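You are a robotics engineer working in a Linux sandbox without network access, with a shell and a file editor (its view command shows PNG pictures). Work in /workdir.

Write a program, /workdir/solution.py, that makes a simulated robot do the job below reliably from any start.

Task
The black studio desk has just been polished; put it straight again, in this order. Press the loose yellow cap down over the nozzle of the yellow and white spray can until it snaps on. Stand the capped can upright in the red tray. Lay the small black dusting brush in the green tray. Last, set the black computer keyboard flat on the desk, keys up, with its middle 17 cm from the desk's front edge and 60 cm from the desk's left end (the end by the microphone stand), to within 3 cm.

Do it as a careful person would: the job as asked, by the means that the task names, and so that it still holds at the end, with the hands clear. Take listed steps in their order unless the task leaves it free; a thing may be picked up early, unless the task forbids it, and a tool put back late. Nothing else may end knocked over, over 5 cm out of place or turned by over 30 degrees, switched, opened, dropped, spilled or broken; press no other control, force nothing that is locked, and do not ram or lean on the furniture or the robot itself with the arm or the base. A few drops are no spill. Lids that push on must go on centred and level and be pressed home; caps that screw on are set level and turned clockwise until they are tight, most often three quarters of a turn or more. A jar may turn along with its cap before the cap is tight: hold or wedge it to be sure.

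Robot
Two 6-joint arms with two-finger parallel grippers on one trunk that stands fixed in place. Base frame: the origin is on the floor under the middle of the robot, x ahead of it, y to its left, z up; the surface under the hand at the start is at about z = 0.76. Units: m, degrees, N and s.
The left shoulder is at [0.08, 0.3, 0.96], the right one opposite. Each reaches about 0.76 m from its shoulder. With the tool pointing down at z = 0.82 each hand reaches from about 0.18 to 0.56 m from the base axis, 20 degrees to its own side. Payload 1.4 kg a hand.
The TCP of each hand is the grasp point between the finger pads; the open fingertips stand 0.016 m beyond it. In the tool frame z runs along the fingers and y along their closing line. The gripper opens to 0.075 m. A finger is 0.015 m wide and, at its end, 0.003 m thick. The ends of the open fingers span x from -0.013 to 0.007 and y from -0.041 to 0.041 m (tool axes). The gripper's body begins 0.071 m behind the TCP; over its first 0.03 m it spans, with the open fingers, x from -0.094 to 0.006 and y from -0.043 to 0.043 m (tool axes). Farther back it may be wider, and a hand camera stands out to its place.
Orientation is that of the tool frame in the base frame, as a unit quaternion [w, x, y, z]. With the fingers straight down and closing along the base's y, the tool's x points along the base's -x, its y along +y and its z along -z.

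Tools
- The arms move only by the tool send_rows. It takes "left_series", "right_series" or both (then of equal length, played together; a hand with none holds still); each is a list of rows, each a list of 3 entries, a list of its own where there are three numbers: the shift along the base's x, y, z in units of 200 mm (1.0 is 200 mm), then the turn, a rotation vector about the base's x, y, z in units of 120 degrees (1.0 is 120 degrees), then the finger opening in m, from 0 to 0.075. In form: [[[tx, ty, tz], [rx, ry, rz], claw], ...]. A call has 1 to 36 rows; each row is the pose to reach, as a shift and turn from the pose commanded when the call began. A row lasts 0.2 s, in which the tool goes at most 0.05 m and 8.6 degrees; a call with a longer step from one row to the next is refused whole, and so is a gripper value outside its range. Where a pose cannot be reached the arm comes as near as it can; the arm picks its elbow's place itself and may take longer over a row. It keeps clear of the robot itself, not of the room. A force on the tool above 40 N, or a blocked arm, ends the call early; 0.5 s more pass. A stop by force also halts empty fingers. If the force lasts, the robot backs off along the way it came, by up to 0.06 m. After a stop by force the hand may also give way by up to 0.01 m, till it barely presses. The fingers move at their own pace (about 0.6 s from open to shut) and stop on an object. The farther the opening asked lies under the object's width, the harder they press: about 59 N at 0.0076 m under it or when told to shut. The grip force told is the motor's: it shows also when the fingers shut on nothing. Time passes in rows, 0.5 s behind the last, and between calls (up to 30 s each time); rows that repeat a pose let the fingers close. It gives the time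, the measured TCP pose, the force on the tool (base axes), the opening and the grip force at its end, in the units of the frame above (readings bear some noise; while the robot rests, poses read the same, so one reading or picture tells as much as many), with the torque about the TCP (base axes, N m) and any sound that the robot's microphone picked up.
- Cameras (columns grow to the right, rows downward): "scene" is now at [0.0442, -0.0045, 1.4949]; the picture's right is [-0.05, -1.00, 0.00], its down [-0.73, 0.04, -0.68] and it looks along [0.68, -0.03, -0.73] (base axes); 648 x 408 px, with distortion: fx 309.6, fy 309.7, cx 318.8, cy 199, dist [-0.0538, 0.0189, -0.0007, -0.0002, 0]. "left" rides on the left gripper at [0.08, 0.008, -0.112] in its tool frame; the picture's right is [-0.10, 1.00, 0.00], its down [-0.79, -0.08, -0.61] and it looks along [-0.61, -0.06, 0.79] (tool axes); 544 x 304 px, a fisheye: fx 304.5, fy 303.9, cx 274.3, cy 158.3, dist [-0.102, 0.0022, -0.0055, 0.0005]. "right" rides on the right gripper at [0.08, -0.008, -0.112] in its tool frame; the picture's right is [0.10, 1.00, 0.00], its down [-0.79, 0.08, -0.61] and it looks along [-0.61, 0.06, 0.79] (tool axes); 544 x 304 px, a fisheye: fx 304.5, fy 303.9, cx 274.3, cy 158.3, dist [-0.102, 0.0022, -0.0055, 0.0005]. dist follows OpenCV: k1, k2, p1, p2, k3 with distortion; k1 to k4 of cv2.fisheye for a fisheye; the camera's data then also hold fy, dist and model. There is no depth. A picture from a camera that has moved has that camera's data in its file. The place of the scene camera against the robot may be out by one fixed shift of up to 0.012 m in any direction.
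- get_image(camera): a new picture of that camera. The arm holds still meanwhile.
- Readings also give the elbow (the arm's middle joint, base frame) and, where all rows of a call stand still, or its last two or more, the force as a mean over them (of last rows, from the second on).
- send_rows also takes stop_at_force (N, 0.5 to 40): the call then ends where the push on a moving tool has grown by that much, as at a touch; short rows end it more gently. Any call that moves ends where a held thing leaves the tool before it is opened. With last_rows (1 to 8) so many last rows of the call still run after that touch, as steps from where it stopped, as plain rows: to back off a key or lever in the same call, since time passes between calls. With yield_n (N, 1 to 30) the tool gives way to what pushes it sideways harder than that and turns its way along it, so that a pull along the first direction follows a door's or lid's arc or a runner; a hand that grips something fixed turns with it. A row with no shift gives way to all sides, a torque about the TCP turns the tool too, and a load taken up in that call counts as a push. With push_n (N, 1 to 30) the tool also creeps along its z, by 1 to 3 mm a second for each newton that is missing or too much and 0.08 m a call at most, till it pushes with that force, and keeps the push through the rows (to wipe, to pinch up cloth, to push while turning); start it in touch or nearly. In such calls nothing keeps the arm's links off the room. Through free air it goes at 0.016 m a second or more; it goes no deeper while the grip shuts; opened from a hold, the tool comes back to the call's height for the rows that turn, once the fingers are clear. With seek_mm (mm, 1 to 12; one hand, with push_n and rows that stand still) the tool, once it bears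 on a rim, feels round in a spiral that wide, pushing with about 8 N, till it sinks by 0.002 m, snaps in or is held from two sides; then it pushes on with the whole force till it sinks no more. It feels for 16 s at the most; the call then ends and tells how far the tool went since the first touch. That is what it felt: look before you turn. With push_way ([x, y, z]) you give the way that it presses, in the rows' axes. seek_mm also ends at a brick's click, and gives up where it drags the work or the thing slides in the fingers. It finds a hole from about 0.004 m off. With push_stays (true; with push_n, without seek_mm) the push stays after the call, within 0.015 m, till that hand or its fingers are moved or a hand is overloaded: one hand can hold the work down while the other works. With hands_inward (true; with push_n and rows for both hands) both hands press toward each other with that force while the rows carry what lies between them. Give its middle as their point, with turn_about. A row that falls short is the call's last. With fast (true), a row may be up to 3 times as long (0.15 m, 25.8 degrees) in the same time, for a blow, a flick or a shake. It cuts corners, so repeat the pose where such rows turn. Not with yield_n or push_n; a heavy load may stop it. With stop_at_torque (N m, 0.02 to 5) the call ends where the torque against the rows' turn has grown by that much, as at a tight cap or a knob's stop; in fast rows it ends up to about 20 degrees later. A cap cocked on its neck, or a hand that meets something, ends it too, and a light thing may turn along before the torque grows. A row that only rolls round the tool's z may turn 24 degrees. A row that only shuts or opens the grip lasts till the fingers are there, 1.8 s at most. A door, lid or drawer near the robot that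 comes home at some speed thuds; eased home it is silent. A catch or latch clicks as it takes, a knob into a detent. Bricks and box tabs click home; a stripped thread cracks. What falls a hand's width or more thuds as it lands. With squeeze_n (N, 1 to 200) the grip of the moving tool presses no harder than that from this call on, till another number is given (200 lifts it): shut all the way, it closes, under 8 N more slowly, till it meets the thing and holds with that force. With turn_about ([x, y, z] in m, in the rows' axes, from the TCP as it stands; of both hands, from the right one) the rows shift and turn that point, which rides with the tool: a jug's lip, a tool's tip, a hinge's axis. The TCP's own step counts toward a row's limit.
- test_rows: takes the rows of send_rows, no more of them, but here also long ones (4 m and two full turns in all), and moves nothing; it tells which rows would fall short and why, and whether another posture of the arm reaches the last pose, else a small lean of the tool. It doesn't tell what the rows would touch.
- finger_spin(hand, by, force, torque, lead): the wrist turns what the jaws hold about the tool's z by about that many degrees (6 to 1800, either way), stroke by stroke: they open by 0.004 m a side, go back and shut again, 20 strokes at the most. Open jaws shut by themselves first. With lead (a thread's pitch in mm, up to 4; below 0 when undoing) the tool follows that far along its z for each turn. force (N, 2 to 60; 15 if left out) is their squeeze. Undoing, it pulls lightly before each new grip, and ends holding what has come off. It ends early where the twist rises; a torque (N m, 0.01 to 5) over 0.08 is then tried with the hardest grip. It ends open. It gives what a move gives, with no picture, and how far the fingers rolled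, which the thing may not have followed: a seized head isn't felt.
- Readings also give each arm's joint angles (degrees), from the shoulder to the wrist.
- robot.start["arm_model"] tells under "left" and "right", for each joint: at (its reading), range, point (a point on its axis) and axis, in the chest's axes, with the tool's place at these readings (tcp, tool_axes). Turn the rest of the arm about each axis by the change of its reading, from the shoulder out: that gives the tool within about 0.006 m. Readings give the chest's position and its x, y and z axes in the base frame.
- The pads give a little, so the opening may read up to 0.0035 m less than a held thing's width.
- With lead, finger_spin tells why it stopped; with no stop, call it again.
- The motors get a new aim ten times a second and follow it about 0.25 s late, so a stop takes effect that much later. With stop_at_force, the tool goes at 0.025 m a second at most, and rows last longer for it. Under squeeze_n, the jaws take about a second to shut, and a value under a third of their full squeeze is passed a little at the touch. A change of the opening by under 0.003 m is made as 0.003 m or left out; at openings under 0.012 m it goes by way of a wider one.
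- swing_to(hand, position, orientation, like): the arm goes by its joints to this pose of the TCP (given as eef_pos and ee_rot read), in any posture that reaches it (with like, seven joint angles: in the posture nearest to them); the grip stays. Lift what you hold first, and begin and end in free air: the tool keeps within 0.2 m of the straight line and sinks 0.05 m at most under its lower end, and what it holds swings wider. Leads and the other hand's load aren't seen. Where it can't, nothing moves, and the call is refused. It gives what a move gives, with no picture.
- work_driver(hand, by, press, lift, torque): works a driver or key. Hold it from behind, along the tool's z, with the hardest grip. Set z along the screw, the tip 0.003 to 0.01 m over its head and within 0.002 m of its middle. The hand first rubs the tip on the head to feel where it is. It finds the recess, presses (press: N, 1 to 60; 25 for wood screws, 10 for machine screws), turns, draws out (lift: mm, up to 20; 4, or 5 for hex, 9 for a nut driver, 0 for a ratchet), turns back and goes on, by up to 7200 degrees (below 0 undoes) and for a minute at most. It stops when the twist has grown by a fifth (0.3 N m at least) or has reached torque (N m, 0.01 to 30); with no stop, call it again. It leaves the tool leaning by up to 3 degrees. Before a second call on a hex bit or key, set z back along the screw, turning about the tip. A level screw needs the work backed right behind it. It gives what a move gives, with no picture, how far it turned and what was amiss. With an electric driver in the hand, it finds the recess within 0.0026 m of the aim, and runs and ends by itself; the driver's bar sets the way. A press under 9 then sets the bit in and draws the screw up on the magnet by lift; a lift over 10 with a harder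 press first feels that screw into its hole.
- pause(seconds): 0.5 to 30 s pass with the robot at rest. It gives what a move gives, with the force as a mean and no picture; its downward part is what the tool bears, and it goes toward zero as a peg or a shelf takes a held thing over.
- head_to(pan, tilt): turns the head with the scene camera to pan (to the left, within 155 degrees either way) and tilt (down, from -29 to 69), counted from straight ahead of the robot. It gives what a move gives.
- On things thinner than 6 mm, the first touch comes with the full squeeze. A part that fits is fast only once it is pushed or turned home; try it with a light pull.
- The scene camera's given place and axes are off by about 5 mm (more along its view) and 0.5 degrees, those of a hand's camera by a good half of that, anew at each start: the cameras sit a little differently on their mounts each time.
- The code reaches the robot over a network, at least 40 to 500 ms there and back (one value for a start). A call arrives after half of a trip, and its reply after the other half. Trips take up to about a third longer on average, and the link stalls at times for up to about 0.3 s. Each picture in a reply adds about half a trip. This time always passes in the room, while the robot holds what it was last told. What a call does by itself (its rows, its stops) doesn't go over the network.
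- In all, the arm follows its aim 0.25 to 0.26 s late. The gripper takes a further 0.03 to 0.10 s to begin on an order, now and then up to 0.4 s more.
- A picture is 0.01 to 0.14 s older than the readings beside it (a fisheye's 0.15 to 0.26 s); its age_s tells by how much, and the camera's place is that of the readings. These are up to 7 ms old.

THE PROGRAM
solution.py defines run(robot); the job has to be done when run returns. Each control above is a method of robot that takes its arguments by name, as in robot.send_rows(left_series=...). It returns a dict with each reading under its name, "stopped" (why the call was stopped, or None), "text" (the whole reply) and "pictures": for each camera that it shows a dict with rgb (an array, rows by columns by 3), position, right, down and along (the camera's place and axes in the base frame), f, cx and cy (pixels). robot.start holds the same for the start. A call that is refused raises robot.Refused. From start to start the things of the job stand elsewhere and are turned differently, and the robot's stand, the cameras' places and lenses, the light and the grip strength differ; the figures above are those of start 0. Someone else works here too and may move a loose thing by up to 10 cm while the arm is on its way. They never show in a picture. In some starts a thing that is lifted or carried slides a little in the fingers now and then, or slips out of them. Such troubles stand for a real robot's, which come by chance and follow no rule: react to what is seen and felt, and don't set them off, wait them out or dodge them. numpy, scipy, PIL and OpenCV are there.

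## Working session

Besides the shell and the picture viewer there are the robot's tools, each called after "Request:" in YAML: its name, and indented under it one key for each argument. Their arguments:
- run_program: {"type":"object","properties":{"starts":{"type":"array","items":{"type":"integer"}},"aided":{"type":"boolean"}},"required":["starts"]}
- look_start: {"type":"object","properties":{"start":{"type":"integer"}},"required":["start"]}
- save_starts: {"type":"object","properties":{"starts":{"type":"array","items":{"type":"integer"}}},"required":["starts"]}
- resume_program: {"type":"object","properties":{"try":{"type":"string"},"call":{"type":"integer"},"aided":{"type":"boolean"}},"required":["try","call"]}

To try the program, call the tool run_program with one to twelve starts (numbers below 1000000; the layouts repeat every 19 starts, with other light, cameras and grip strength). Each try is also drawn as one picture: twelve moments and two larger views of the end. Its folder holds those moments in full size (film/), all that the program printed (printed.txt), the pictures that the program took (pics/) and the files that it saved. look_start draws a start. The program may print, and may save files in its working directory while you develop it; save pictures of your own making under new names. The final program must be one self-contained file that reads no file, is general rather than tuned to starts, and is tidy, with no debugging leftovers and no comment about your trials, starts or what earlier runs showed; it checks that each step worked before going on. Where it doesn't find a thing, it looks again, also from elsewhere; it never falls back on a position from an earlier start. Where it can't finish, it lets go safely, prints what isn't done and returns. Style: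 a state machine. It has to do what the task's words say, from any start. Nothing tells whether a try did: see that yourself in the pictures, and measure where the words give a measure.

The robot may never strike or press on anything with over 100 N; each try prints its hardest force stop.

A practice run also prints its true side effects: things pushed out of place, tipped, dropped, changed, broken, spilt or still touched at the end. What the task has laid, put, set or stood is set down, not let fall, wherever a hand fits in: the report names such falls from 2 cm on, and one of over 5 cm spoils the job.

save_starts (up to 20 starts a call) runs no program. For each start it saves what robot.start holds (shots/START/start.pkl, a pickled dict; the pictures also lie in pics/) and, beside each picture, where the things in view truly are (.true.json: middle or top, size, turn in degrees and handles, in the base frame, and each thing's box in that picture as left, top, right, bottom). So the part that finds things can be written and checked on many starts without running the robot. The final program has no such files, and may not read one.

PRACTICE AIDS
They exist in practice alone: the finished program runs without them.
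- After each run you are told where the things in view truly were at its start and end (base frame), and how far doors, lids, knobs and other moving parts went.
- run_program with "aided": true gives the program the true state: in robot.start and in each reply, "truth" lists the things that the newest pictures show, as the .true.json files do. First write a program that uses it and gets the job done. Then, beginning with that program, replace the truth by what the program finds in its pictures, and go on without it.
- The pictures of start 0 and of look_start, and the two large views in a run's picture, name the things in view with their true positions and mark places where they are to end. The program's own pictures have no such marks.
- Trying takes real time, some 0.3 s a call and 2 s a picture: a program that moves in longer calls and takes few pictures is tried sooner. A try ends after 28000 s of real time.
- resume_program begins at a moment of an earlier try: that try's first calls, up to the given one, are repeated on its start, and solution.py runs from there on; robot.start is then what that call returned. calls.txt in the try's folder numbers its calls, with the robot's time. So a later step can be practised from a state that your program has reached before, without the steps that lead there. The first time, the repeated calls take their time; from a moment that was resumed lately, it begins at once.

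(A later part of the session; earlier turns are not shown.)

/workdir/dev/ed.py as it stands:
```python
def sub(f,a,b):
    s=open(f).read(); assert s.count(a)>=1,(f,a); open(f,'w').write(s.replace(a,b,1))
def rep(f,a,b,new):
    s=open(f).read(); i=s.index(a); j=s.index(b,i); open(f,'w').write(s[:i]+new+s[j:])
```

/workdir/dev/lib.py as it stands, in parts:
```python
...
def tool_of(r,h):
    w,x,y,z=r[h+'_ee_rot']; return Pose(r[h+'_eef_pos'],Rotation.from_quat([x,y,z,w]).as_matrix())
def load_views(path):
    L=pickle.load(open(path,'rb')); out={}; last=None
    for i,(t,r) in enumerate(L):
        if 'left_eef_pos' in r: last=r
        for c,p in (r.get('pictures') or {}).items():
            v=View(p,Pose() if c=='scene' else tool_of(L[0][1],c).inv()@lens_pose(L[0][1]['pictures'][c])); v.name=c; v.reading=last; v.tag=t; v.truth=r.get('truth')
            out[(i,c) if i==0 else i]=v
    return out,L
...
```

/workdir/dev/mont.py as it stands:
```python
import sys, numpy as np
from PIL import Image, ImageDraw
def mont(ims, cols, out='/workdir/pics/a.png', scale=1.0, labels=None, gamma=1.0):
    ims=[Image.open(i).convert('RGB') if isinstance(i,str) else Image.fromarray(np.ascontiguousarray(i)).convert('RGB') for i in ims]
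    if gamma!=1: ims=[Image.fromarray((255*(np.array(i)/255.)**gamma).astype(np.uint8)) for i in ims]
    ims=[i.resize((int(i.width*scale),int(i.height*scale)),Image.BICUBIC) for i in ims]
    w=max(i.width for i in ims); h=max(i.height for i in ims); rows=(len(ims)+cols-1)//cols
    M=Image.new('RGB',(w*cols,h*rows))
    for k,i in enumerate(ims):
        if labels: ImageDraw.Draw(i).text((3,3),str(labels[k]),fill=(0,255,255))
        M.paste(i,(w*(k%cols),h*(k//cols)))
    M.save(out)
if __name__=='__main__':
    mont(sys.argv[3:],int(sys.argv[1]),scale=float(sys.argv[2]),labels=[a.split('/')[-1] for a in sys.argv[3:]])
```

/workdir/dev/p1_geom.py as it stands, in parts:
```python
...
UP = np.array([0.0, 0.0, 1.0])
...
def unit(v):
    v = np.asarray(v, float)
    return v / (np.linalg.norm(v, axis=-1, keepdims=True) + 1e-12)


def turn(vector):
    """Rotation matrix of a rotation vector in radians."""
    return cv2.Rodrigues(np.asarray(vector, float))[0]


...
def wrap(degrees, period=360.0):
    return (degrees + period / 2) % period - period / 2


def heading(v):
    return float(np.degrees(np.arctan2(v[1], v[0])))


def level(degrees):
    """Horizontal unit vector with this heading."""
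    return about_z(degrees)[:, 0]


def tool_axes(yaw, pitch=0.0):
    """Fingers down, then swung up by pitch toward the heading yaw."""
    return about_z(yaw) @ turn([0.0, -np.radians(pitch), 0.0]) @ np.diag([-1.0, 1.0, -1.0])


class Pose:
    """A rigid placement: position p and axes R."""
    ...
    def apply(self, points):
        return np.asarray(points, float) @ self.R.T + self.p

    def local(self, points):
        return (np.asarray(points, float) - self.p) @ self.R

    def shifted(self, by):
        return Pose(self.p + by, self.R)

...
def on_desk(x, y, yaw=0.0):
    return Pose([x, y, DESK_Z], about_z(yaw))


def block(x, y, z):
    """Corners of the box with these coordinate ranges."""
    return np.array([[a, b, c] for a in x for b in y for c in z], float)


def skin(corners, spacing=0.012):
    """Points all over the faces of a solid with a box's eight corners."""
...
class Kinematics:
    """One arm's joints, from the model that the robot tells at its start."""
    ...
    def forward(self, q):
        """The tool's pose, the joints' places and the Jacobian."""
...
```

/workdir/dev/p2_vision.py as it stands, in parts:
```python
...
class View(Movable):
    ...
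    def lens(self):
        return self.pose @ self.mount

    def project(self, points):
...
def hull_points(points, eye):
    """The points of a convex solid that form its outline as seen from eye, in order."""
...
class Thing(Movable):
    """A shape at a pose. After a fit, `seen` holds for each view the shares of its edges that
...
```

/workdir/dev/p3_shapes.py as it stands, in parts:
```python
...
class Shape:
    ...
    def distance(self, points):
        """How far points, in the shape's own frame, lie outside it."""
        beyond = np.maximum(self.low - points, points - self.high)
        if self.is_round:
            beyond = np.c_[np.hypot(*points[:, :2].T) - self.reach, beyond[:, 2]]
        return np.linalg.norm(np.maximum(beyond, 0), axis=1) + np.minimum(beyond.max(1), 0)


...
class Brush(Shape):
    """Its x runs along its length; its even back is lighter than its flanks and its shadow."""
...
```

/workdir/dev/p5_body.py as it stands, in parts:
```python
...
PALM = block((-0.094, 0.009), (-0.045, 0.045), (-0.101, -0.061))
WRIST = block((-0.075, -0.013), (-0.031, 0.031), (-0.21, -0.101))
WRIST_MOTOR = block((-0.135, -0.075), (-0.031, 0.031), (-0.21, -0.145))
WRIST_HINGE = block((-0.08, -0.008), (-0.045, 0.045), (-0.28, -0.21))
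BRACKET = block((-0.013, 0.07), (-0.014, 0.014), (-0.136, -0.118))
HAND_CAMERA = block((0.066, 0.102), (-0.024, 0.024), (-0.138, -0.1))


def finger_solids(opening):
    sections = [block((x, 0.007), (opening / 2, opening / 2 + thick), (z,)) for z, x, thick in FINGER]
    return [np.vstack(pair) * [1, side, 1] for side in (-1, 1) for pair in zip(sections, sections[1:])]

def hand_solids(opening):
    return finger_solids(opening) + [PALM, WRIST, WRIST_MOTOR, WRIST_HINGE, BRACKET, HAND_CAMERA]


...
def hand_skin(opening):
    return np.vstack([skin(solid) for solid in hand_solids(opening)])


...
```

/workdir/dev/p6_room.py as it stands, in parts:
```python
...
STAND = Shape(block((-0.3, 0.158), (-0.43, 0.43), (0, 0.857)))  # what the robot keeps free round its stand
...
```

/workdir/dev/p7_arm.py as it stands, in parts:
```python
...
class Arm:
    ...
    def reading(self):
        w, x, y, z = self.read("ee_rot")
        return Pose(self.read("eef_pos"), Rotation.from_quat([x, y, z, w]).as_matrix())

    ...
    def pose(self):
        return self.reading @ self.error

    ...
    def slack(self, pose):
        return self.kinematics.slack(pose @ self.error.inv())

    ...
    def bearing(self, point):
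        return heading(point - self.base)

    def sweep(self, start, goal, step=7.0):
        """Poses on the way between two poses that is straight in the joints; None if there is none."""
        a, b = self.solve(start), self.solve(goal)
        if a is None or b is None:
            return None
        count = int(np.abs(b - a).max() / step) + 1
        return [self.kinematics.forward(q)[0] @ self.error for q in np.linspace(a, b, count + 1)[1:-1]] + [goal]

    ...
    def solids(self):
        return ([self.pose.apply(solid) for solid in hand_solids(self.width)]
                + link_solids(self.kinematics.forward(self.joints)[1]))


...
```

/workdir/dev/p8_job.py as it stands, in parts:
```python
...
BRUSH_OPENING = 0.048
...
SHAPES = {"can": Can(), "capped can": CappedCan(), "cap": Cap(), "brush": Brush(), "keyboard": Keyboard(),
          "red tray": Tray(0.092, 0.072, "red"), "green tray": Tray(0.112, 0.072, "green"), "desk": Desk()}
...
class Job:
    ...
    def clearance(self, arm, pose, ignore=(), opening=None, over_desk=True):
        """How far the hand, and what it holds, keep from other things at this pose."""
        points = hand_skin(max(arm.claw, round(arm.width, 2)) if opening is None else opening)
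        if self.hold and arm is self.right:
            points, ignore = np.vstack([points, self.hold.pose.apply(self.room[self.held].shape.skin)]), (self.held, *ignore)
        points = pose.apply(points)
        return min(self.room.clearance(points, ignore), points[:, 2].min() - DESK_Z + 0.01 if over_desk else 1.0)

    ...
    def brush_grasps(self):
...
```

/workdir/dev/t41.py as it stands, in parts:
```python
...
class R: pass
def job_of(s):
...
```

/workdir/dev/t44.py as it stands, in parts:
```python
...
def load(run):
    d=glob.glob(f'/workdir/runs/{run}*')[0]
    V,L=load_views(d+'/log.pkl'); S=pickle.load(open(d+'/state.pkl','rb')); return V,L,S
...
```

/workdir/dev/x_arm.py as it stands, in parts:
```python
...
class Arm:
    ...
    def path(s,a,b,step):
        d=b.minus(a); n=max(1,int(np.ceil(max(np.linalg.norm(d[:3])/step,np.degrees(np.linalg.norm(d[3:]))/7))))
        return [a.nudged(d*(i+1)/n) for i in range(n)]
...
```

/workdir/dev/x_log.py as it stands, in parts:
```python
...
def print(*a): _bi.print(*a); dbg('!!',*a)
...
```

```bash
cd /workdir/dev; cat p3_shapes.py p4_find.py; cat lib.py sm.sh show.sh ed.py t41.py
```

```text
# ---------------------------------------------------------------- the things' shapes

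def lattice(x, y, z):
    return block(np.atleast_1d(x), np.atleast_1d(y), np.atleast_1d(z))


class Mark:
    """Places on a thing where a layer reads `full` when the thing is there and `none` when it
    is not; with `across`, the layer's fall over that vector at each place."""

    def __init__(self, layer, none, full, points, across=None):
        self.layer, self.none, self.full = layer, none, full
        self.points = points if across is None else points - np.array(across) / 2
        self.against = None if across is None else points + np.array(across) / 2


class Shape:
    """A convex solid whose origin is the middle of its underside. It is searched for by its
    marks, in steps of `step` m and `yaw_step` degrees, and found where the likeness reaches
    `sure`; a round shape is turned to face the eye along its x. Its edges then fix its pose."""
    is_round, is_black = False, False
    step, yaw_step, sure = 0.003, 10.0, 0.8
    play = (0.005, 0.005, 4.0)  # how far, between two looks, it may shift, sink and tilt in the fingers
    marks = ()

    def __init__(self, solid):
        self.solid = solid
        self.parts = [solid]
        self.skin = solid[::3] if self.is_round else skin(solid, max(0.012, np.ptp(solid) / 10))
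        self.low, self.high = solid.min(0), solid.max(0)
        self.reach = np.hypot(*solid[:, :2].T).max()

    def marks_from(self, eye):
        return self.marks

    def distance(self, points):
        """How far points, in the shape's own frame, lie outside it."""
        beyond = np.maximum(self.low - points, points - self.high)
        if self.is_round:
            beyond = np.c_[np.hypot(*points[:, :2].T) - self.reach, beyond[:, 2]]
        return np.linalg.norm(np.maximum(beyond, 0), axis=1) + np.minimum(beyond.max(1), 0)


def sides(x, y, z):
    """Points on the four sides of a rectangle, as (points, outward direction) pairs."""
    along = lambda half: np.linspace(-0.8, 0.8, int(np.clip(half / 0.005, 3, 10))) * half
    return ([(lattice(s * x, along(y), z), np.array([s, 0.0, 0.0])) for s in (-1, 1)]
            + [(lattice(along(x), s * y, z), np.array([0.0, s, 0.0])) for s in (-1, 1)])


def rectangle_edges(x, y, z, corner, *style, **more):
    edges = []
    for s in (-1, 1):
        edges.append(line_edge((s * x, corner - y, z), (s * x, y - corner, z), (s, 0, 0), *style, **more))
        edges.append(line_edge((corner - x, s * y, z), (x - corner, s * y, z), (0, s, 0), *style, **more))
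    return edges


def yellow_outline(solid, eye):
    """The cap's outline, less its top where that is seen so flatly that it shines white."""
    outline, top = outline_edge(solid, eye, "yellow", 12), solid[:, 2].max()
    grazing = eye[2] - top < 0.55 * np.hypot(*eye[:2])
    return outline.only(outline.points[:, 2] < top - 0.006) if grazing else outline


class Cap(Shape):
    """Fingers that close along its y flatten it to `width`."""
    is_round = True
    radius, top_radius, height, corner = 0.0279, 0.0275, 0.0517, 0.0036

    def __init__(self, width=1.0):
        arc = np.radians([0, 30, 60, 90])
        rounding = np.c_[self.top_radius - self.corner * (1 - np.cos(arc)),
                         self.height - self.corner * (1 - np.sin(arc))]
        super().__init__(lathe([(self.radius, 0.0), *rounding]) * [1, min(width / 2 / self.radius, 1), 1])
        r, h = self.radius, self.height
        rim = np.array([[0, r, h / 2], [0, -r, h / 2], [0, r, h / 4], [0, -r, h / 4], [r, 0, 0], [-r, 0, h]])
        self.marks = [Mark("yellowish", 45, 85, lathe([(0.017, h / 2)], 8)),
                      Mark("yellowish", 10, 50, rim, 0.5 * rim * [1, 1, 0])]

    def edges(self, eye):
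        return [yellow_outline(self.solid, eye)]


class Can(Shape):
    is_round = True
    radius, foot, band, shoulder, seat, height = 0.0278, 0.0024, 0.1543, 0.1609, 0.1645, 0.195

    def __init__(self):
        self.body = lathe([(self.radius, self.foot), (self.radius, self.shoulder)])
        super().__init__(np.vstack([self.body, lathe([(0.023, 0.172), (0.016, 0.184), (0.008, self.height)])]))
        flanks = lattice(0, (-self.radius, self.radius), (0.08, 0.11, 0.14))
        front = np.array([self.radius * level(a) for a in (-35, 0, 35)])
        self.marks = [Mark("pale", 0, 30, flanks, 0.6 * flanks * [0, 1, 0]),
                      Mark("pale", 85, 125, np.vstack([front + 0.11 * UP, front + 0.14 * UP])),
                      Mark("yellowish", 5, 35, front + 0.1485 * UP, -0.018 * UP)]

    def edges(self, eye):
        outline = outline_edge(self.body, eye, "pale", 10, count=120)
        return [outline.only(outline.points[:, 2] < self.shoulder - 0.002),
                arc_edge(self.radius, self.band, eye, UP, "white", 20, weight=2.0)]


class CappedCan(Shape):
    is_round = True
    radius, height = Can.radius, Can.seat + Cap.height

    def __init__(self):
        self.can, self.top = Can(), Cap().solid + Can.seat * UP
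        super().__init__(np.vstack([self.can.body, self.top]))
        self.marks = self.can.marks + [Mark("yellowish", 45, 85, lathe([(0.017, Can.seat + 0.024)], 8))]

    def edges(self, eye):
        cap = yellow_outline(self.top, eye)
        return self.can.edges(eye) + [cap.only(cap.points[:, 2] > Can.seat + 0.003)]


class Tray(Shape):
    """Its x runs along its length; length and width are the inner ones."""
    step = 0.004
    wall, height, floor = 0.0045, 0.0256, 0.003

    def __init__(self, length, width, colour):
        self.length, self.width, self.colour = length, width, colour
        x, y = length / 2 + self.wall, width / 2 + self.wall
        super().__init__(block((-x, x), (-y, y), (0, self.height)))
        self.parts = ([block((s * x, s * length / 2), (-y, y), (0, self.height)) for s in (-1, 1)]
                      + [block((-x, x), (s * y, s * width / 2), (0, self.height)) for s in (-1, 1)])
        inside = np.vstack([points for points, _ in sides(x - 0.008, y - 0.008, 0.012)])
        rim = sides(x + 0.002, y + 0.002, 0.012)
        self.marks = [Mark(colour, 25, 55, inside),
                      Mark(colour, 10, 45, np.vstack([p for p, _ in rim]),
                           np.vstack([0.028 * out + 0 * p for p, out in rim]))]

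    def edges(self, eye):
        """The outline, less the foot of the long walls, where a label may be."""
        outline = outline_edge(self.solid, eye, self.colour, 10)
        return [outline.only((outline.points[:, 2] > 0.002) | (np.abs(outline.points[:, 1]) < self.width / 2))]

    def spare(self, points):
        """How far points, in the tray's own frame, keep inside its walls."""
        return float((np.array([self.length, self.width]) / 2 - np.abs(points[:, :2])).min())


class Brush(Shape):
    """Its x runs along its length; its even back is lighter than its flanks and its shadow."""
    is_black = True
    step, yaw_step = 0.002, 4.0
    length, width, height = 0.1, 0.028, 0.034
    back = (0.049, 0.013, height)
    play = (0.001, 0.0015, 1.5)

    def __init__(self):
        x, y = self.length / 2, self.width / 2
        super().__init__(block((-x, x), (-y, y), (0, self.height)))
        ball = lathe([(0.003 * np.cos(a), 0.003 * np.sin(a)) for a in np.radians(np.arange(-90, 91, 30))], 12)
        inner = block((-0.047, 0.047), (-0.0098, 0.0098), (0.0195, 0.031))
        self.stock = np.vstack([corner + ball for corner in inner])
        spine = lattice(np.linspace(-0.038, 0.038, 7), 0, self.height)
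        self.marks = [Mark("colourful", 85, 60, spine[::3]), Mark("shade", 310, 290, spine[::3]),
                      Mark("rough", 3.0, 1.5, spine)]

    def marks_from(self, eye):
        marks = list(self.marks)
        for points, out in sides(*self.back):
            contrast = (4, 26) if eye @ out > 0.25 * eye[2] else (0, 8)
            marks += [Mark("plain", *contrast, part, 0.006 * out) for part in np.array_split(points, 2 if out[1] else 1)]
        return marks

    def edges(self, eye):
        """Near by and end on, the tufts and the end above them; else, from above, the back."""
        if np.linalg.norm(eye) > 0.26 or abs(eye[0]) < abs(eye[1]) + 0.06:
            from_above = eye[2] > 0.8 * np.hypot(*eye[:2])
            return rectangle_edges(*self.back, 0.004, "plain", 3, step=0.003, reach=0.004) if from_above else []
        end = np.array([np.sign(eye[0]), 0, 0])
        outline = outline_edge(self.stock, eye, "any", 2.5, count=70, reach=0.008)
        return [line_edge(0.0495 * end + (0, -0.008, 0.0325), 0.0495 * end + (0, 0.008, 0.0325), end, "shade", 4,
                          step=0.001, weight=1.5, reach=0.012),
                outline.only(outline.points @ end > 0.015)]


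class Keyboard(Shape):
    """Its y runs along its length; `plate` is the height of its body, `height` that of its keys."""
    is_black = True
    step, yaw_step = 0.004, 2.0
    depth, length, plate, height = 0.142, 0.442, 0.016, 0.029

    def __init__(self):
        x, y = self.depth / 2, self.length / 2
        super().__init__(block((-x, x), (-y, y), (0, self.height)))
        keys = lattice((-0.04, 0, 0.04), np.linspace(-0.195, 0.195, 9), self.plate)
        self.marks = [Mark("busy", 2, 4.5, keys)]
        self.marks += [Mark("busy", 4.5, 2.5, lattice((-0.03, 0, 0.03), end * (y + 0.025), self.plate)) for end in (-1, 1)]
        self.marks += [Mark("shade", -4, 10, points, 0.012 * out) for points, out in sides(x, y, self.plate)]

    def edges(self, eye):
        return rectangle_edges(self.depth / 2, self.length / 2, self.plate, 0.01, "shade", 4, step=0.008, reach=0.011)


class Desk(Shape):
    """Its origin is the top's front left corner: the top lies toward +x and -y."""
    is_black = True
    yaw_step, sure = 0.5, 0.7
    height = 0.0

    def __init__(self):
        super().__init__(block((0, 0.4), (-1.3, 0), (-0.02, 0)))
        self.parts = []
        end = lattice(np.linspace(0.02, 0.2, 10), 0, 0)
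        self.marks = [Mark("shade", 0, 15, lattice(0, np.linspace(-1.2, -0.1, 30), 0), (-0.008, 0, 0)),
                      Mark("shade", 0, -25, end, (0, 0.016, 0)),
                      Mark("shade", 305, 280, lattice((0.05, 0.1, 0.15, 0.2), (-0.02, -0.04, -0.07, -0.1), 0))]

    def edges(self, eye):
        return [line_edge((0, -1.3, 0), (0, -0.05, 0), (-1, 0, 0), "shade", 6, step=0.015),
                line_edge((0.01, 0, 0), (0.22, 0, 0), (0, -1, 0), "shade", 12, step=0.008)]


# ---------------------------------------------------------------- searching a picture

class Match:
    """How like a shape the picture is at a pose (0 to 1), and what share of it is in sight."""

    def __init__(self, pose, likeness, in_sight):
        self.pose, self.likeness, self.in_sight = pose, float(likeness), float(in_sight)
        self.merit = self.likeness * min(1.0, 0.6 + self.in_sight)


def search(view, shape, mask, middle, reach, yaws):
    """The best match among upright poses within reach (along x and y) of the middle."""
    reach = np.broadcast_to(reach, 2)
    tiles = np.ceil(reach / max(0.09, np.ptp(shape.solid[:, 1]))).astype(int)
    x, y = [(np.arange(n) * 2 + 1 - n) * r / n for n, r in zip(tiles, reach)]
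    return max((search_tile(view, shape, mask, middle + offset, reach / tiles, yaws) for offset in lattice(x, y, 0)),
               key=lambda match: match.merit)


def search_tile(view, shape, mask, middle, reach, yaws):
    step, eye = shape.step, view.lens.p - middle
    nx, ny = np.ceil(reach / step).astype(int)
    rim = int((shape.reach + 0.03) / step)
    ground = np.stack(np.meshgrid(np.arange(-nx - rim, nx + rim + 1), np.arange(-ny - rim, ny + rim + 1), [0],
                                  indexing="ij"), -1)[:, :, 0] * step + middle
    plans = {}

    def read(layer, point):
        """The layer, and whether it is in sight, where this point lies at each of the poses."""
        key = (layer, round(point[2], 4))
        if key not in plans:
            pixels = view.project(ground + point[2] * UP)
            plans[key] = sample(view.layer(layer), pixels), (sample(mask, pixels) > 0.99).astype(np.float32)
        i, j = np.round(point[:2] / step).astype(int) + rim
        return [plan[i:i + 2 * nx + 1, j:j + 2 * ny + 1] for plan in plans[key]]

    best = (-1.0, None)
    for yaw in [heading(eye)] if shape.is_round else yaws:
        axes, likeness, in_sight = about_z(yaw), 1.0, 0.0
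        marks = shape.marks_from(eye @ axes)
        for mark in marks:
            total = seen = 0.0
            for k, point in enumerate(mark.points @ axes.T):
                value, clear = read(mark.layer, point)
                if mark.against is not None:
                    other, also = read(mark.layer, axes @ mark.against[k])
                    value, clear = value - other, clear * also
                total = total + clear * np.clip((value - mark.none) / (mark.full - mark.none), 0, 1)
                seen = seen + clear
            doubt = 0.25 * (len(mark.points) - seen)
            likeness = likeness * (0.03 + 0.97 * (total + 0.7 * doubt) / (seen + doubt))
            in_sight = in_sight + seen / len(mark.points) / len(marks)
        likeness = likeness ** (1 / len(marks))
        merit = cv2.GaussianBlur(likeness * np.minimum(1, 0.6 + in_sight), (0, 0), 0.6)
        i, j = np.unravel_index(merit.argmax(), merit.shape)
        if merit[i, j] > best[0]:
            best = (merit[i, j], Match(Pose(ground[i + rim, j + rim], axes), likeness[i, j], in_sight[i, j]))
    return best[1]
import pickle, json, glob, os, sys
for f in ('p1_geom.py','p2_vision.py','p3_shapes.py','p4_find.py','p5_body.py','p6_room.py'):
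    f=os.path.join('/workdir/dev',f)
    if os.path.exists(f): exec(compile(open(f).read(),f,'exec'))
from mont import mont
np.set_printoptions(precision=4, suppress=True, linewidth=200)
def tool_of(r,h):
    w,x,y,z=r[h+'_ee_rot']; return Pose(r[h+'_eef_pos'],Rotation.from_quat([x,y,z,w]).as_matrix())
def load_views(path):
    L=pickle.load(open(path,'rb')); out={}; last=None
    for i,(t,r) in enumerate(L):
        if 'left_eef_pos' in r: last=r
        for c,p in (r.get('pictures') or {}).items():
            v=View(p,Pose() if c=='scene' else tool_of(L[0][1],c).inv()@lens_pose(L[0][1]['pictures'][c])); v.name=c; v.reading=last; v.tag=t; v.truth=r.get('truth')
            out[(i,c) if i==0 else i]=v
    return out,L
def draw(view,things,S=2,crop=None,gamma=.7,mask=False):
    im=cv2.resize((255*(view.rgb/255)**gamma).astype(np.uint8),None,fx=S,fy=S,interpolation=cv2.INTER_CUBIC)
    if mask:
        cs,_=cv2.findContours(cv2.resize((view.free<.5).astype(np.uint8),None,fx=S,fy=S,interpolation=cv2.INTER_NEAREST),cv2.RETR_LIST,cv2.CHAIN_APPROX_NONE)
        cv2.drawContours(im,cs,-1,(255,0,255),1)
    for th in things:
        m=sight_mask(view,th,things)
        for e in th.shape.edges(th.pose.local(view.lens.p)):
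            if not len(e.points): continue
            w,px,n,off,st,vis=match_edge(view,th.pose,e,m,2)
            for p,o,s,v in zip(px,off,st,vis):
                col=(90,90,255) if not v else (0,255,255) if s>0 and abs(o)<1.25 else (255,0,0)
                q=((p+.5)*S-.5)
                if np.abs(q).max()<1e4: cv2.circle(im,tuple(int(a) for a in (q*16).round()),14,col,-1,cv2.LINE_AA,4)
    if crop: im=im[int(crop[1]*S):int(crop[3]*S),int(crop[0]*S):int(crop[2]*S)]
    return im
def pr(d): return np.r_[d[:3]*1000,np.degrees(d[3:])].round(1)
def mask_hand(v):
    for s in finger_solids(v.reading[v.name+'_grip_width'])+[PALM]:
        v.paint_hull(v.free,v.pose.apply(s),0,5)
def tr(T,n):
    c=[t for t in T if t['name']==n and 'centre' in t]
    return c[0] if c else None
def true_things(T):
    out={}
    d=tr(T,'studio desk')
    if d:
        fx,ly=d['centre'][0]-.41,d['centre'][1]+1.4275
        out['corner']=on_desk(fx,ly); out['red']=on_desk(fx+.23,ly-1.035,-90); out['green']=on_desk(fx+.18,ly-1.155,0)
    for k,n in dict(can='furniture polish can',brush='dusting brush',keyboard='computer keyboard',cap='lid').items():
        t=tr(T,n)
        if t: out[k]=on_desk(*t['centre'][:2],t.get('yaw',0))
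    return out
def mask_robot(v,L):
    st=L[0][1]
    if v.name!='scene': return mask_hand(v)
    for s in ('left','right'):
        K=Kinematics(st['arm_model'][s],np.array(st['chest position']))
        for x in [tool_of(v.reading,s).apply(x) for x in hand_solids(v.reading[s+'_grip_width'])]+link_solids(K.forward(np.array(v.reading[s+'_joint angles'])[K.keep])[1]):
            v.paint_hull(v.free,x,0,3)
#!/bin/bash
# sm.sh STARTS... : short summary
for s in "$@"; do d=$(ls -d /workdir/runs/*_start$s | tail -1); python - $d <<'P'
import sys,re
t=open(sys.argv[1]+'/log.txt').read().split('\n'); out=[]
for i,l in enumerate(t):
    if l.startswith('=='): out.append(l.split()[1].replace('survey','.').replace('shift_keyboard','kb'))
    elif l.startswith('!!'): out.append('<'+l[3:].split(': ',1)[-1]+'>')
    elif '**' in l:
        m=re.search(r'F \[.*?(-[\d.]+) *\] ft \[.*, (.*?)\]',t[i+1]) if i+1<len(t) else None
        out.append('**'+re.sub(r'\s+',' ',l.replace('**','').strip())[:70]+(f' F{m.group(1)} ft{m.group(2)}' if m else ''))
print(sys.argv[1][14:],' '.join(out))
P
done
#!/bin/bash
# show.sh START [grep pattern] : newest run of that start
d=$(ls -d /workdir/runs/*_start$1 | tail -1); echo $d
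sed 's/  */ /g; s/\[ /[/g; s/ \]/]/g; s/\. / /g; s/\.\]/]/g' $d/log.txt | grep -v '^\.\.\.\.' | grep -E "${2:-.}" | cut -c1-${3:-260}
def sub(f,a,b):
    s=open(f).read(); assert s.count(a)>=1,(f,a); open(f,'w').write(s.replace(a,b,1))
def rep(f,a,b,new):
    s=open(f).read(); i=s.index(a); j=s.index(b,i); open(f,'w').write(s[:i]+new+s[j:])
from lib import *
exec(open('p7_arm.py').read()); exec(open('p8_job.py').read())
class R: pass
def job_of(s):
    r=R(); r.start=pickle.load(open(f'/workdir/shots/{s}/start.pkl','rb')); j=Job(r)
    T=json.load(open(glob.glob(f'/workdir/shots/{s}/pics/*scene*.true.json')[0]))['things']; t=true_things(T)
    c=t['corner']; t.setdefault('cap',on_desk(c.p[0]+.1,c.p[1]-.905))
    for k,n in dict(corner='desk',red='red tray',green='green tray',can='can',cap='cap',brush='brush',keyboard='keyboard').items():
        p=t[k]
        if k=='keyboard': p=Pose(p.p,about_z(p.yaw+90))
        j.room.things[n]=Thing(SHAPES[n],p)
    return j
if __name__=='__main__':
  for s in range(19):
    j=job_of(s); j.room.things.pop('cap'); j.room.things['can']=Thing(SHAPES['capped can'],j.room['red tray'].pose)
    o=j.brush_grasps(); b=j.room['brush'].pose
    best={}
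    for c,p in o:
        pitch=round(np.degrees(np.arccos(-p[2].R[2,2])),-1); best[pitch]=min(best.get(pitch,999),round(c-0.4*abs(pitch-10)))
    print(s,b.p[:2],round(wrap(b.yaw-j.right.bearing(b.p),180)),best)
```

```bash
cd /workdir/dev; python - <<'E'
from lib import *
st=pickle.load(open('/workdir/shots/0/start.pkl','rb'))
K=Kinematics(st['arm_model']['right'],np.array(st['chest position']))
print(K.rest,K.range.T,K.points,K.axes,K.tool.p,K.tool.R,sep='\n')
print(K.tool.local(K.points))
E
cat rp.py; ./show.sh 36 '.' 200 | sed -n '/take_brush/,+25p' | head -50
```

```text
[ 0.23 26.82 93.28 59.82 90.25 -0.3 ]
[[-148.  -88.    2.  -88.    2. -118.]
 [ 173.  118.  175.   88.  178.  118.]]
[[ 0.06   -0.2997  0.9192]
 [ 0.08   -0.2996  0.9601]
 [ 0.1991 -0.2991  1.1957]
 [ 0.4412 -0.2981  1.1247]
 [ 0.4808 -0.298   1.0508]
 [ 0.4413 -0.2983  1.0154]]
[[ 0.      0.      1.    ]
 [-0.004   1.      0.    ]
 [-0.004   1.      0.    ]
 [-0.004   1.      0.    ]
 [-1.     -0.004  -0.0014]
 [ 0.0014 -0.0043 -1.    ]]
[ 0.3975 -0.2993  0.8844]
[[-1.     -0.0093  0.0014]
 [-0.0093  0.9999 -0.0043]
 [-0.0014 -0.0043 -1.    ]]
[[ 0.3374  0.0026 -0.0353]
 [ 0.3174  0.0023 -0.0761]
 [ 0.198   0.0007 -0.3116]
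 [-0.044  -0.0002 -0.2402]
 [-0.0835 -0.0002 -0.1663]
 [-0.044   0.     -0.1309]]
# usage: rp.py RUN idx idx ... : draws the scene and hand views of the looks that end at these log indices
from lib import *
run=sys.argv[1]; d=glob.glob(f'/workdir/runs/{run}*')[0]
V,L=load_views(d+'/log.pkl'); S=pickle.load(open(d+'/state.pkl','rb'))
SH={'Can':Can(),'CappedCan':CappedCan(),'Cap':Cap(),'Brush':Brush(),'Keyboard':Keyboard(),'Desk':Desk()}
def things_of(st):
    return {n:Thing(SH[k] if k!='Tray' else Tray(0.092,0.072,'red') if n[0]=='r' else Tray(0.112,0.072,'green'),Pose(p,R)) for n,(k,p,R) in st[3].items()}
def views_of(st):
    i=st[0]; idx=[k for k in V if not isinstance(k,tuple) and k<=i][-len(st[2]):]
    vs=[V[k] for k in idx]
    for v,(p,R) in zip(vs,st[2]):
        v.pose=Pose(p,R); mask_robot(v,L)
    return vs
if __name__=='__main__':
    ims=[]
    for a in sys.argv[2:]:
        only=a[-1] if a[-1] in 'sh' else None
        st=[s for s in S if s[0]==int(a.rstrip('sh'))][0]; T=things_of(st); vs=views_of(st)
        for v in vs:
            if only and (only=='s')!=(v.name=='scene'): continue
            th=[t for n,t in T.items() if n not in ('desk','keyboard')]
            if v.name=='scene':
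                c=v.project(T['desk'].pose.apply([0.2,-1.0,0.06])); 
                x0=int(np.clip(c[0]-136,0,648-272)); y0=int(np.clip(c[1]-76,0,408-152))
                ims.append(draw(v,th,S=3,crop=(x0,y0,x0+272,y0+152),mask=True))
            else: ims.append(draw(v,th,S=1.5,mask=True))
    n=len(ims); cols=2 if n>1 else 1
    h=max(i.shape[0] for i in ims); w=max(i.shape[1] for i in ims)
    out=np.zeros((h*((n+cols-1)//cols),w*cols,3),np.uint8)
    for k,i in enumerate(ims): out[k//cols*h:k//cols*h+i.shape[0],k%cols*w:k%cols*w+i.shape[1]]=i
    cv2.imwrite('/workdir/pics/a.png',out[...,::-1])
== take_brush 128 t 168.3
 130 r [498 -222 823] miss [-1.2 1.4 -1 0.2 0 0.4] w48.4
 L 132 err [0.5 -3.9 -15.7 1.8 -2.4 -1] can [599 -181 760] 1.0/0.3 red [588 -180 760] 1.0/0.7 gre [539 -300 760] 1.0/0.7 bru [494 -172 760] 1.0/0.5 
 133 r [494 -206 839] miss [2.5 1.2 4 0.1 -0.5 -0.1] w48.4
 134 r [514 -187 831] miss [-19 -0.2 -18.3 -1 5.3 0.1] w48.4 the right forearm leant on something, up to 4 N
 135 r [515 -186 831] miss [-20.2 -1.4 -17.9 -0.9 4.7 0.3] w48.4 the right forearm leant on something, up to 9 N
 136 r [519 -184 829] miss [-23.7 -3.3 -16.2 -1.1 5.8 0.2] w48.4 the right forearm leant on something, up to 12 N
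 137 r [520 -182 829] miss [-25.1 -5.4 -15.6 -1.3 6.4 0.1] w48.4 the right forearm leant on something, up to 13 N
 138 r [521 -182 828] miss [-26 -5.4 -15 -1.3 6.7 0] w48.4 the right forearm leant on something, up to 13 N
!! take_brush: the right hand is held up
== back_off 139 t 188.6
== survey 139 t 188.6
 140 r [306 -436 984] miss [14.2 -13.8 16.2 -3.8 -6.9 -1] w48.4 the right forearm leant on something, up to 13 N
 S {'desk': (343, 852, 0), 'keyboard': (467, 353, 0), 'can': (598, -182, 158), 'red tray': (588, -181, -89), 'green tray': (540, -300, -1), 'brush': (493, -171, -85)} off [0.051 -0.0993] spare -0.0018
== take_brush 145 t 202.0
 147 r [488 -115 824] miss [0.6 -7.1 -1.8 -0.4 0.2 -0.7] w48.4 the right forearm leant on something, up to 6 N
 L 149 err [-4.1 -2.9 -7.3 0.3 -2.2 -0.6] can? [598 -181 760] 0.0/0.1 red? [588 -181 760] 0.0/0.0 gre? [540 -300 760] 0.0/0.1 bru? [493 -172 760] 1.0/0.6 
!! take_brush: the brush is not where it should be
== back_off 150 t 210.7
== survey 150 t 210.7
 150 r [469 -118 844] miss [1.7 7.9 1.3 1 -1.2 0.6] w48.4
 151 r [450 -129 871] miss [1 -0.9 2.7 -0.2 0.3 -0.1] w48.4
 152 r [429 -152 902] miss [1.2 1.8 0.1 -0.2 -0.2 -0.1] w48.4
 153 r [403 -152 929] miss [-0.3 1.8 0.9 0.4 -0.1 -0.1] w48.4
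!! survey: no clear way to the side
== back_off 154 t 221.2
```

```bash
cd /workdir/dev; python - <<'E'
from ed import *
rep('p5_body.py','WRIST = block','BRACKET =','''ROLL_MOTOR = block((-0.075, -0.013), (-0.031, 0.031), (-0.2, -0.101))
''')
sub('p5_body.py','''(-0.138, -0.1))
''','''(-0.138, -0.1))
WRIST_CENTRE = np.array([-0.044, 0.0, -0.166])  # in the tool's frame
WRIST = [block((-0.091, -0.031), (-0.031, 0.031), (-0.07, 0.031)),  # in the wrist's frame: its motor
         block((-0.036, 0.036), (-0.045, 0.045), (-0.114, -0.04))]  # and its hinge
WRIST_SKIN = np.vstack([skin(solid) for solid in WRIST])
''')
sub('p5_body.py','[PALM, WRIST, WRIST_MOTOR, WRIST_HINGE, BRACKET, HAND_CAMERA]','[PALM, ROLL_MOTOR, BRACKET, HAND_CAMERA]')
sub('p7_arm.py','''    def sweep(self''','''    def wrist(self, pose):
        """The wrist's frame with the tool at this pose. It hinges in the arm's upright plane."""
        centre = pose.apply(WRIST_CENTRE)
        hinge = level(self.bearing(centre) + 90)
        x = unit(np.cross(hinge, pose.R[:, 2]))
        return Pose(centre, np.c_[x, hinge, np.cross(x, hinge)])

    def sweep(self''')
sub('p7_arm.py','''for solid in hand_solids(self.width)]
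''','''for solid in hand_solids(self.width)]
                + [self.wrist(self.pose).apply(solid) for solid in WRIST]
''')
sub('p8_job.py','''        points = pose.apply(points)
''','''        points = np.vstack([pose.apply(points), arm.wrist(pose).apply(WRIST_SKIN)])
''')
sub('lib.py','''for x in hand_solids(v.reading[s+'_grip_width'])]+''','''for x in hand_solids(v.reading[s+'_grip_width'])]+[wrist_of(tool_of(v.reading,s),K).apply(x) for x in WRIST]+''')
open('lib.py','a').write('''def wrist_of(pose,K):
    centre=pose.apply(WRIST_CENTRE); hinge=level(heading(centre-K.points[0])+90); x=unit(np.cross(hinge,pose.R[:,2]))
    return Pose(centre,np.c_[x,hinge,np.cross(x,hinge)])
''')
E
cat > t57.py <<'E'
from lib import *
ims=[]
for run,idxs in (('027_start36',(131,148)),):
    V,L=load_views(f'/workdir/runs/{run}/log.pkl'); st=L[0][1]
    K=Kinematics(st['arm_model']['right'],np.array(st['chest position']))
    for i in idxs:
        v=V[i]; print(v.name,v.reading['right_joint angles']); T=tool_of(v.reading,'right'); W=wrist_of(T,K); S=3
        im=cv2.resize((255*(v.rgb/255)**.6).astype(np.uint8),None,fx=S,fy=S,interpolation=cv2.INTER_CUBIC)
        for col,sol in (((255,0,255),[W.apply(x) for x in WRIST]),((0,255,255),[T.apply(x) for x in (PALM,ROLL_MOTOR,HAND_CAMERA)])):
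            for s in sol:
                cv2.polylines(im,[((v.project(hull_points(s,v.lens.p))+.5)*S).astype(np.int32)],True,col,1)
        c=(v.project(W.p)*S).astype(int); ims.append(im[max(c[1]-200,0):max(c[1]-200,0)+400,c[0]-220:c[0]+220])
cv2.imwrite('/workdir/pics/a.png',np.hstack(ims)[...,::-1])
E
python t57.py
```

```text
scene [4.2, 45.4, 0.0, 79.5, 54.8, 62.7, -88.7]
scene [26.8, 56.1, 0.0, 60.6, 72.0, 116.0, 113.9]
```

View /workdir/pics/a.png

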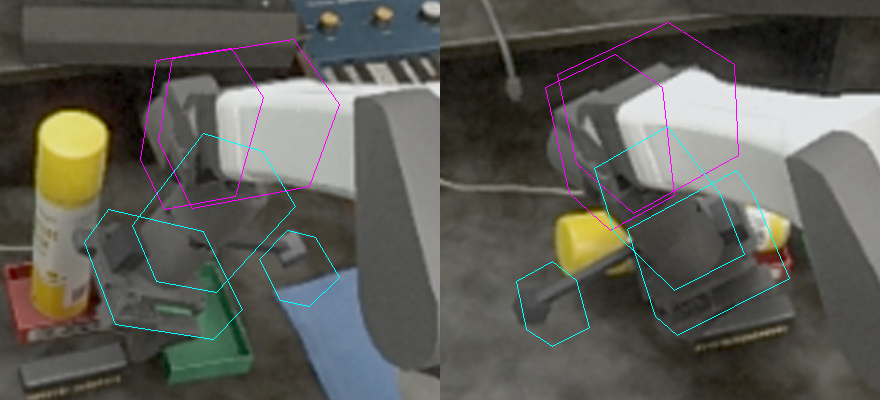

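```bash
cd /workdir/dev; cat > t58.py <<'E'
from t41 import *
L=pickle.load(open('/workdir/runs/027_start36/log.pkl','rb'))
j=job_of(17); j.room.things.pop('cap'); j.room.things['can']=Thing(SHAPES['capped can'],j.room['red tray'].pose)
print(j.room['red tray'].pose.p,j.room['brush'].pose.p,j.room['brush'].pose.yaw)
for i in (130,133,134,138):
    p=tool_of(L[i][1],'right'); print(i,j.clearance(j.right,p,('brush',),0.048))
import time
for s in range(19):
    j=job_of(s); j.room.things.pop('cap'); j.room.things['can']=Thing(SHAPES['capped can'],j.room['red tray'].pose)
    t=time.time(); o=sorted(j.brush_grasps(),key=lambda o:o[0]); b=j.room['brush'].pose
    d=lambda c,p:(round(c),round(np.degrees(np.arccos(-p[2].R[2,2]))),round(1000*min(j.clearance(j.right,q,('brush',),0.048) for q in p)))
    print(s,(b.p-j.room['red tray'].pose.p)[:2],round(wrap(b.yaw-j.right.bearing(b.p),180)),len(o),[d(*x) for x in o[:3]],round(time.time()-t,1))
E
python t58.py
```

```text
[ 0.58   -0.1795  0.76  ] [ 0.487 -0.17   0.76 ] -86.0
130 0.006050103326524583
133 -0.014576460519794358
134 -0.015249621107601363
138 -0.0169240785667239
0 [-0.117  -0.0155] 7 18 [(5, 30, 20), (8, 40, 20), (11, 30, 20)] 0.7
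1 [-0.194  -0.0595] 39 24 [(7, 30, 19), (9, 20, 20), (12, 10, 20)] 1.1
2 [-0.181  -0.1375] 18 18 [(8, 20, 20), (11, 10, 20), (14, 0, 21)] 1.5
3 [-0.186  -0.1465] -89 49 [(9, 30, 20), (9, 30, 20), (11, 20, 20)] 0.9
4 [-0.185  -0.0285] -59 21 [(10, 20, 20), (13, 10, 20), (16, 0, 21)] 1.1
5 [-0.146   0.0375] -59 17 [(10, 20, 20), (13, 10, 20), (16, 20, 20)] 0.5
6 [-0.164   0.0265] -50 17 [(9, 20, 20), (13, 10, 20), (19, 10, 20)] 0.6
7 [-0.157   0.0615] -12 28 [(5, 30, 20), (7, 20, 20), (8, 40, 20)] 0.8
8 [-0.171  -0.0775] 33 19 [(9, 20, 20), (12, 10, 20), (14, 0, 21)] 0.7
9 [-0.126  -0.0025] -71 27 [(8, 30, 20), (11, 40, 20), (14, 30, 20)] 0.8
10 [-0.178  -0.1025] 19 21 [(8, 20, 20), (11, 10, 20), (14, 0, 21)] 0.8
11 [-0.151   0.0115] -77 37 [(8, 30, 20), (11, 20, 20), (11, 40, 20)] 0.6
12 [-0.148   0.0305] 16 26 [(5, 30, 20), (8, 20, 20), (8, 40, 20)] 1.0
13 [-0.196   0.0375] 68 36 [(8, 30, 20), (10, 20, 20), (11, 40, 20)] 1.0
14 [-0.191  -0.1175] 36 23 [(9, 20, 20), (12, 30, 16), (12, 10, 20)] 0.7
15 [-0.183  -0.0495] 20 17 [(11, 10, 20), (12, 20, 17), (14, 0, 21)] 0.8
16 [-0.112  -0.0105] -20 12 [(7, 30, 19), (20, 20, 16), (25, 32, 14)] 0.4
17 [-0.093   0.0095] 77 12 [(29, 20, 12), (32, 40, 11), (35, 23, 12)] 0.5
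18 [-0.132  -0.0305] -28 23 [(6, 30, 20), (8, 20, 20), (9, 40, 20)] 0.7
```

```bash
cd /workdir/dev; cat > t59.py <<'E'
from t41 import *
def grasps(self,pitches,rolls,alongs):
        arm, brush, tray = self.right, self.room["brush"].pose, self.room["green tray"].pose
        options = []
        for pitch in pitches:
            if arm.slack(Pose(tray.p + 0.08 * UP, tool_axes(wrap(tray.yaw, 180), pitch))) < 3:
                continue
            for yaw, roll, along in itertools.product((brush.yaw, brush.yaw + 180), rolls, alongs):
                grasp = Pose(brush.p + (Brush.height - 0.007) * UP + along * level(yaw),
                             turn(np.radians(roll) * level(yaw)) @ tool_axes(yaw, pitch))
                poses = [grasp @ Pose(back) for back in ([0.025, 0, -0.055], [0, 0, -0.03], [0, 0, 0])] + [grasp.shifted(0.05 * UP)]
                room = min(self.clearance(arm, pose, ("brush",), BRUSH_OPENING) for pose in poses)
                if room > 0.004 and min(arm.slack(pose) for pose in poses[::2]) > 4:
                    options.append((round(room*1000),pitch,roll,along,round(wrap(yaw))))
        return sorted(options,key=lambda o:(-min(o[0],18),abs(o[2]),abs(o[1]-28)))
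if __name__=='__main__':
  for s,poses in ((17,[None]),(16,[None]),(17,[(dx,dy,a) for dx,dy in ((-0.1,0),(-.09,.06),(-0.02,0.12)) for a in (0,45,90,135)])):
    for p in poses:
        j=job_of(s); j.room.things.pop('cap'); j.room.things['can']=Thing(SHAPES['capped can'],j.room['red tray'].pose)
        if p:
            j.room['brush'].pose=on_desk(*(j.room['red tray'].pose.p[:2]+p[:2]),p[2])
        gap=j.room.clearance(j.room['brush'].pose.apply(j.room['brush'].shape.skin),('brush',))
        print(s,p,round(gap*1000),grasps(j,(0,10,20,30,40),(0,-12,12),(0,-.015))[:2],grasps(j,(0,10,20,30,40,50,60),(0,-12,12,-22,22),(0,-.015,-.03,0.015))[:3])
E
python t59.py
```

```text
17 None 35 [(16, 0, -12, 0, 94), (16, 0, -12, -0.015, 94)] [(16, 0, -12, 0, 94), (16, 0, -12, -0.015, 94), (16, 0, -12, 0.015, 94)]
16 None 20 [(19, 30, 0, 0, 7), (16, 20, 0, -0.015, 7)] [(19, 30, 0, 0, 7), (20, 20, 0, -0.03, 7), (16, 30, 0, 0.015, 7)]
17 (-0.1, 0, 0) 9 [(20, 30, 0, -0.015, 0), (20, 40, 0, 0, 0)] [(20, 30, 0, -0.015, 0), (20, 30, 0, -0.03, 0), (20, 40, 0, 0, 0)]
17 (-0.1, 0, 45) 14 [(20, 40, 0, -0.015, 45), (15, 40, -12, 0, 45)] [(20, 30, 0, -0.03, 45), (20, 40, 0, -0.015, 45), (20, 40, 0, -0.03, 45)]
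17 (-0.1, 0, 90) 30 [(16, 0, -12, 0, 90), (16, 0, -12, -0.015, 90)] [(16, 0, -12, 0, 90), (16, 0, -12, -0.015, 90), (16, 0, -12, 0.015, 90)]
17 (-0.1, 0, 135) 14 [(20, 40, 0, -0.015, -45), (15, 40, -12, -0.015, -45)] [(20, 30, 0, -0.03, -45), (20, 40, 0, -0.015, -45), (20, 40, 0, -0.03, -45)]
17 (-0.09, 0.06, 0) -1 [(20, 30, 0, -0.015, 0), (20, 40, 0, 0, 0)] [(20, 30, 0, -0.015, 0), (20, 30, 0, -0.03, 0), (20, 20, 0, -0.03, 0)]
17 (-0.09, 0.06, 45) 28 [(20, 40, 0, -0.015, 45), (20, 10, 0, -0.015, 45)] [(20, 40, 0, -0.015, 45), (20, 40, 0, -0.03, 45), (20, 10, 0, -0.015, 45)]
17 (-0.09, 0.06, 90) 35 [(20, 0, 0, 0, 90), (16, 0, -12, 0, 90)] [(18, 10, 0, 0.015, 90), (20, 0, 0, 0, 90), (21, 0, 0, 0.015, 90)]
17 (-0.09, 0.06, 135) 4 [(20, 30, 0, 0, -45), (20, 30, 0, -0.015, -45)] [(20, 30, 0, 0, -45), (20, 30, 0, -0.015, -45), (20, 30, 0, -0.03, -45)]
17 (-0.02, 0.12, 0) 56 [(20, 30, 0, 0, 0), (20, 30, 0, -0.015, 0)] [(20, 30, 0, 0, 0), (20, 30, 0, -0.015, 0), (20, 30, 0, -0.03, 0)]
17 (-0.02, 0.12, 45) 25 [(20, 30, 0, 0, 45), (20, 30, 0, -0.015, 45)] [(20, 30, 0, 0, 45), (20, 30, 0, -0.015, 45), (19, 30, 0, -0.03, 45)]
17 (-0.02, 0.12, 90) 19 [] [(12, 0, -22, 0, 90), (12, 0, -22, 0.015, 90), (7, 0, -22, -0.015, 90)]
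17 (-0.02, 0.12, 135) 24 [(20, 30, 0, 0, -45), (20, 30, 0, -0.015, -45)] [(20, 30, 0, 0, -45), (20, 30, 0, -0.015, -45), (20, 30, 0, -0.03, -45)]
```

```bash
cd /workdir/dev; ./show.sh 54 '.' 250 | sed -n '/put_down/,+22p' | head -40; cat > t60.py <<'E'
from lib import *
import re
def seg(p,a,b):
    t=np.clip((p-a)@(b-a)/((b-a)@(b-a)),0,1); return np.linalg.norm(p-a-t[:,None]*(b-a),axis=1).min()
rows=[]
for d in sorted(glob.glob('/workdir/runs/02[3-7]_*')):
    if not os.path.exists(d+'/log.pkl'): continue
    L=pickle.load(open(d+'/log.pkl','rb')); st=L[0][1]
    for s in ('left','right'):
        K=Kinematics(st['arm_model'][s],np.array(st['chest position'])); last=None
        for i,(t,r) in enumerate(L):
            if t!='send_rows': continue
            q=np.array(r[s+'_joint angles'])[K.keep]
            if last is not None and np.abs(q-last).max()<0.5: continue
            last=q; T=tool_of(r,s); P=T.apply(hand_skin(0.075)); J=K.forward(q)[1]
            rows.append((min(seg(P,J[1],J[2]),seg(P,J[0]-.1*UP,J[0])),seg(P,J[1],J[2]),STAND.distance(P).min(),d[14:],s,i,q,"robot's body" in r['text']))
rows.sort(key=lambda r:r[0])
for r in rows[:14]: print(np.round(r[:3],3),*r[3:])
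print()
for r in [r for r in rows if r[-1]][:20]: print(np.round(r[:3],3),*r[3:])
E
python t60.py
```

```text
== put_down 36 t 37.0
 37 r [306 -239 926] miss [-0.2 0.1 -2.3 0.1 -0.5 -0.1] w56.6
 L 39 err [-1.3 -0.9 -1.8 -2.8 -0.4 1.7] can [309 -233 789] 1.0/1.0 tilt 0.4 cap [354 -2 760] 1.0/1.0 red [486 -131 760] 0.8/1.0 gre [435 -253 760] 0.9/1.0 bru [371 -141 760] 1.0/0.4 inhand [88.6 -0.3 106.9]
 40 r [305 -238 912] miss [0.6 -0.8 0.5 -0.1 0.1 0.1] w56.6
 41 r [304 -240 901] miss [1.5 1.1 -0.4 -0.1 0.1 0.1] w56.6
 42 r [303 -238 898] miss [2.8 -0.2 -1 0.1 -0.5 -0.4] F [-0 -0 -3] w56.6
 43 r [304 -238 898] miss [-1.2 0.2 -0.6 -0 0.3 -0] w56.6
 45 r [280 -243 939] miss [0 0 0 0 0 0] w75.0 right hand out of reach, approached as far as the arm can: row 4 (row 4: the arm would meet the robot's body; short by 0.016 m and 0.0 degrees)
!! put_down: the right arm stopped: out of reach
== back_off 46 t 49.7
== survey 46 t 49.7
 46 r [280 -243 939] miss [0 0 0 0 0 0] w75.0 right hand out of reach, approached as far as the arm can: row 1 (row 1: the arm would meet the robot's body; short by 0.01 m and 0.0 degrees)
!! survey: the right arm stopped: out of reach
== back_off 47 t 50.6
== survey 47 t 50.6
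 47 r [280 -243 939] miss [0 0 0 0 0 0] w75.0 right hand out of reach, approached as far as the arm can: row 1 (row 1: the arm would meet the robot's body; short by 0.012 m and 0.0 degrees)
!! survey: the right arm stopped: out of reach
== back_off 48 t 51.6
== survey 48 t 51.6
 48 r [280 -243 939] miss [0 0 0 0 0 0] w75.0 right hand out of reach, approached as far as the arm can: row 1 (row 1: the arm would meet the robot's body; short by 0.011 m and 0.0 degrees)
!! survey: the right arm stopped: out of reach
== back_off 49 t 52.6
== survey 49 t 52.6
[0.041 0.041 0.084] 027_start54 right 45 [ 18.2 -40.7 148.1  30.7  95.1   1.1] True
[0.059 0.059 0.102] 023_start35 right 41 [ 16.7 -38.6 143.3  31.5  92.9  -0.5] False
[0.065 0.065 0.064] 027_start34 right 124 [ 13.6  -6.3 141.9  33.   84.8 -17.4] False
[0.067 0.067 0.063] 027_start54 right 40 [ 17.6 -29.6 148.8  20.9  95.1   1. ] False
[0.068 0.068 0.05 ] 027_start54 right 42 [ 17.3 -28.3 151.3  17.7  94.6   0.6] False
[0.069 0.069 0.052] 027_start54 right 41 [ 17.3 -28.9 151.2  17.8  95.    0.7] False
[0.071 0.071 0.08 ] 027_start54 right 37 [ 18.1 -29.2 144.8  24.8  95.1   1.5] False
[0.085 0.085 0.071] 023_start35 right 36 [ 16.5 -25.5 145.5  19.2  92.8  -0.6] False
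[0.087 0.087 0.085] 023_start35 right 33 [ 18.1 -26.3 142.7  22.5  93.8   1.1] False
[0.087 0.087 0.105] 027_start44 right 40 [ 14.6 -28.9 139.4  27.9  88.2   0.2] False
[0.088 0.088 0.06 ] 023_start35 right 37 [ 16.6 -24.1 147.7  15.6  92.9  -0.5] False
[0.088 0.088 0.059] 023_start35 right 38 [ 16.6 -23.9 147.9  15.   92.8  -0.5] False
[0.09  0.09  0.027] 027_start44 left 231 [  4.  -14.4 144.7  52.8  89.9  96.3] False
[0.091 0.091 0.015] 027_start44 left 199 [ -2.  -12.3 148.7  48.1  90.   90.2] False

[0.041 0.041 0.084] 027_start54 right 45 [ 18.2 -40.7 148.1  30.7  95.1   1.1] True
```

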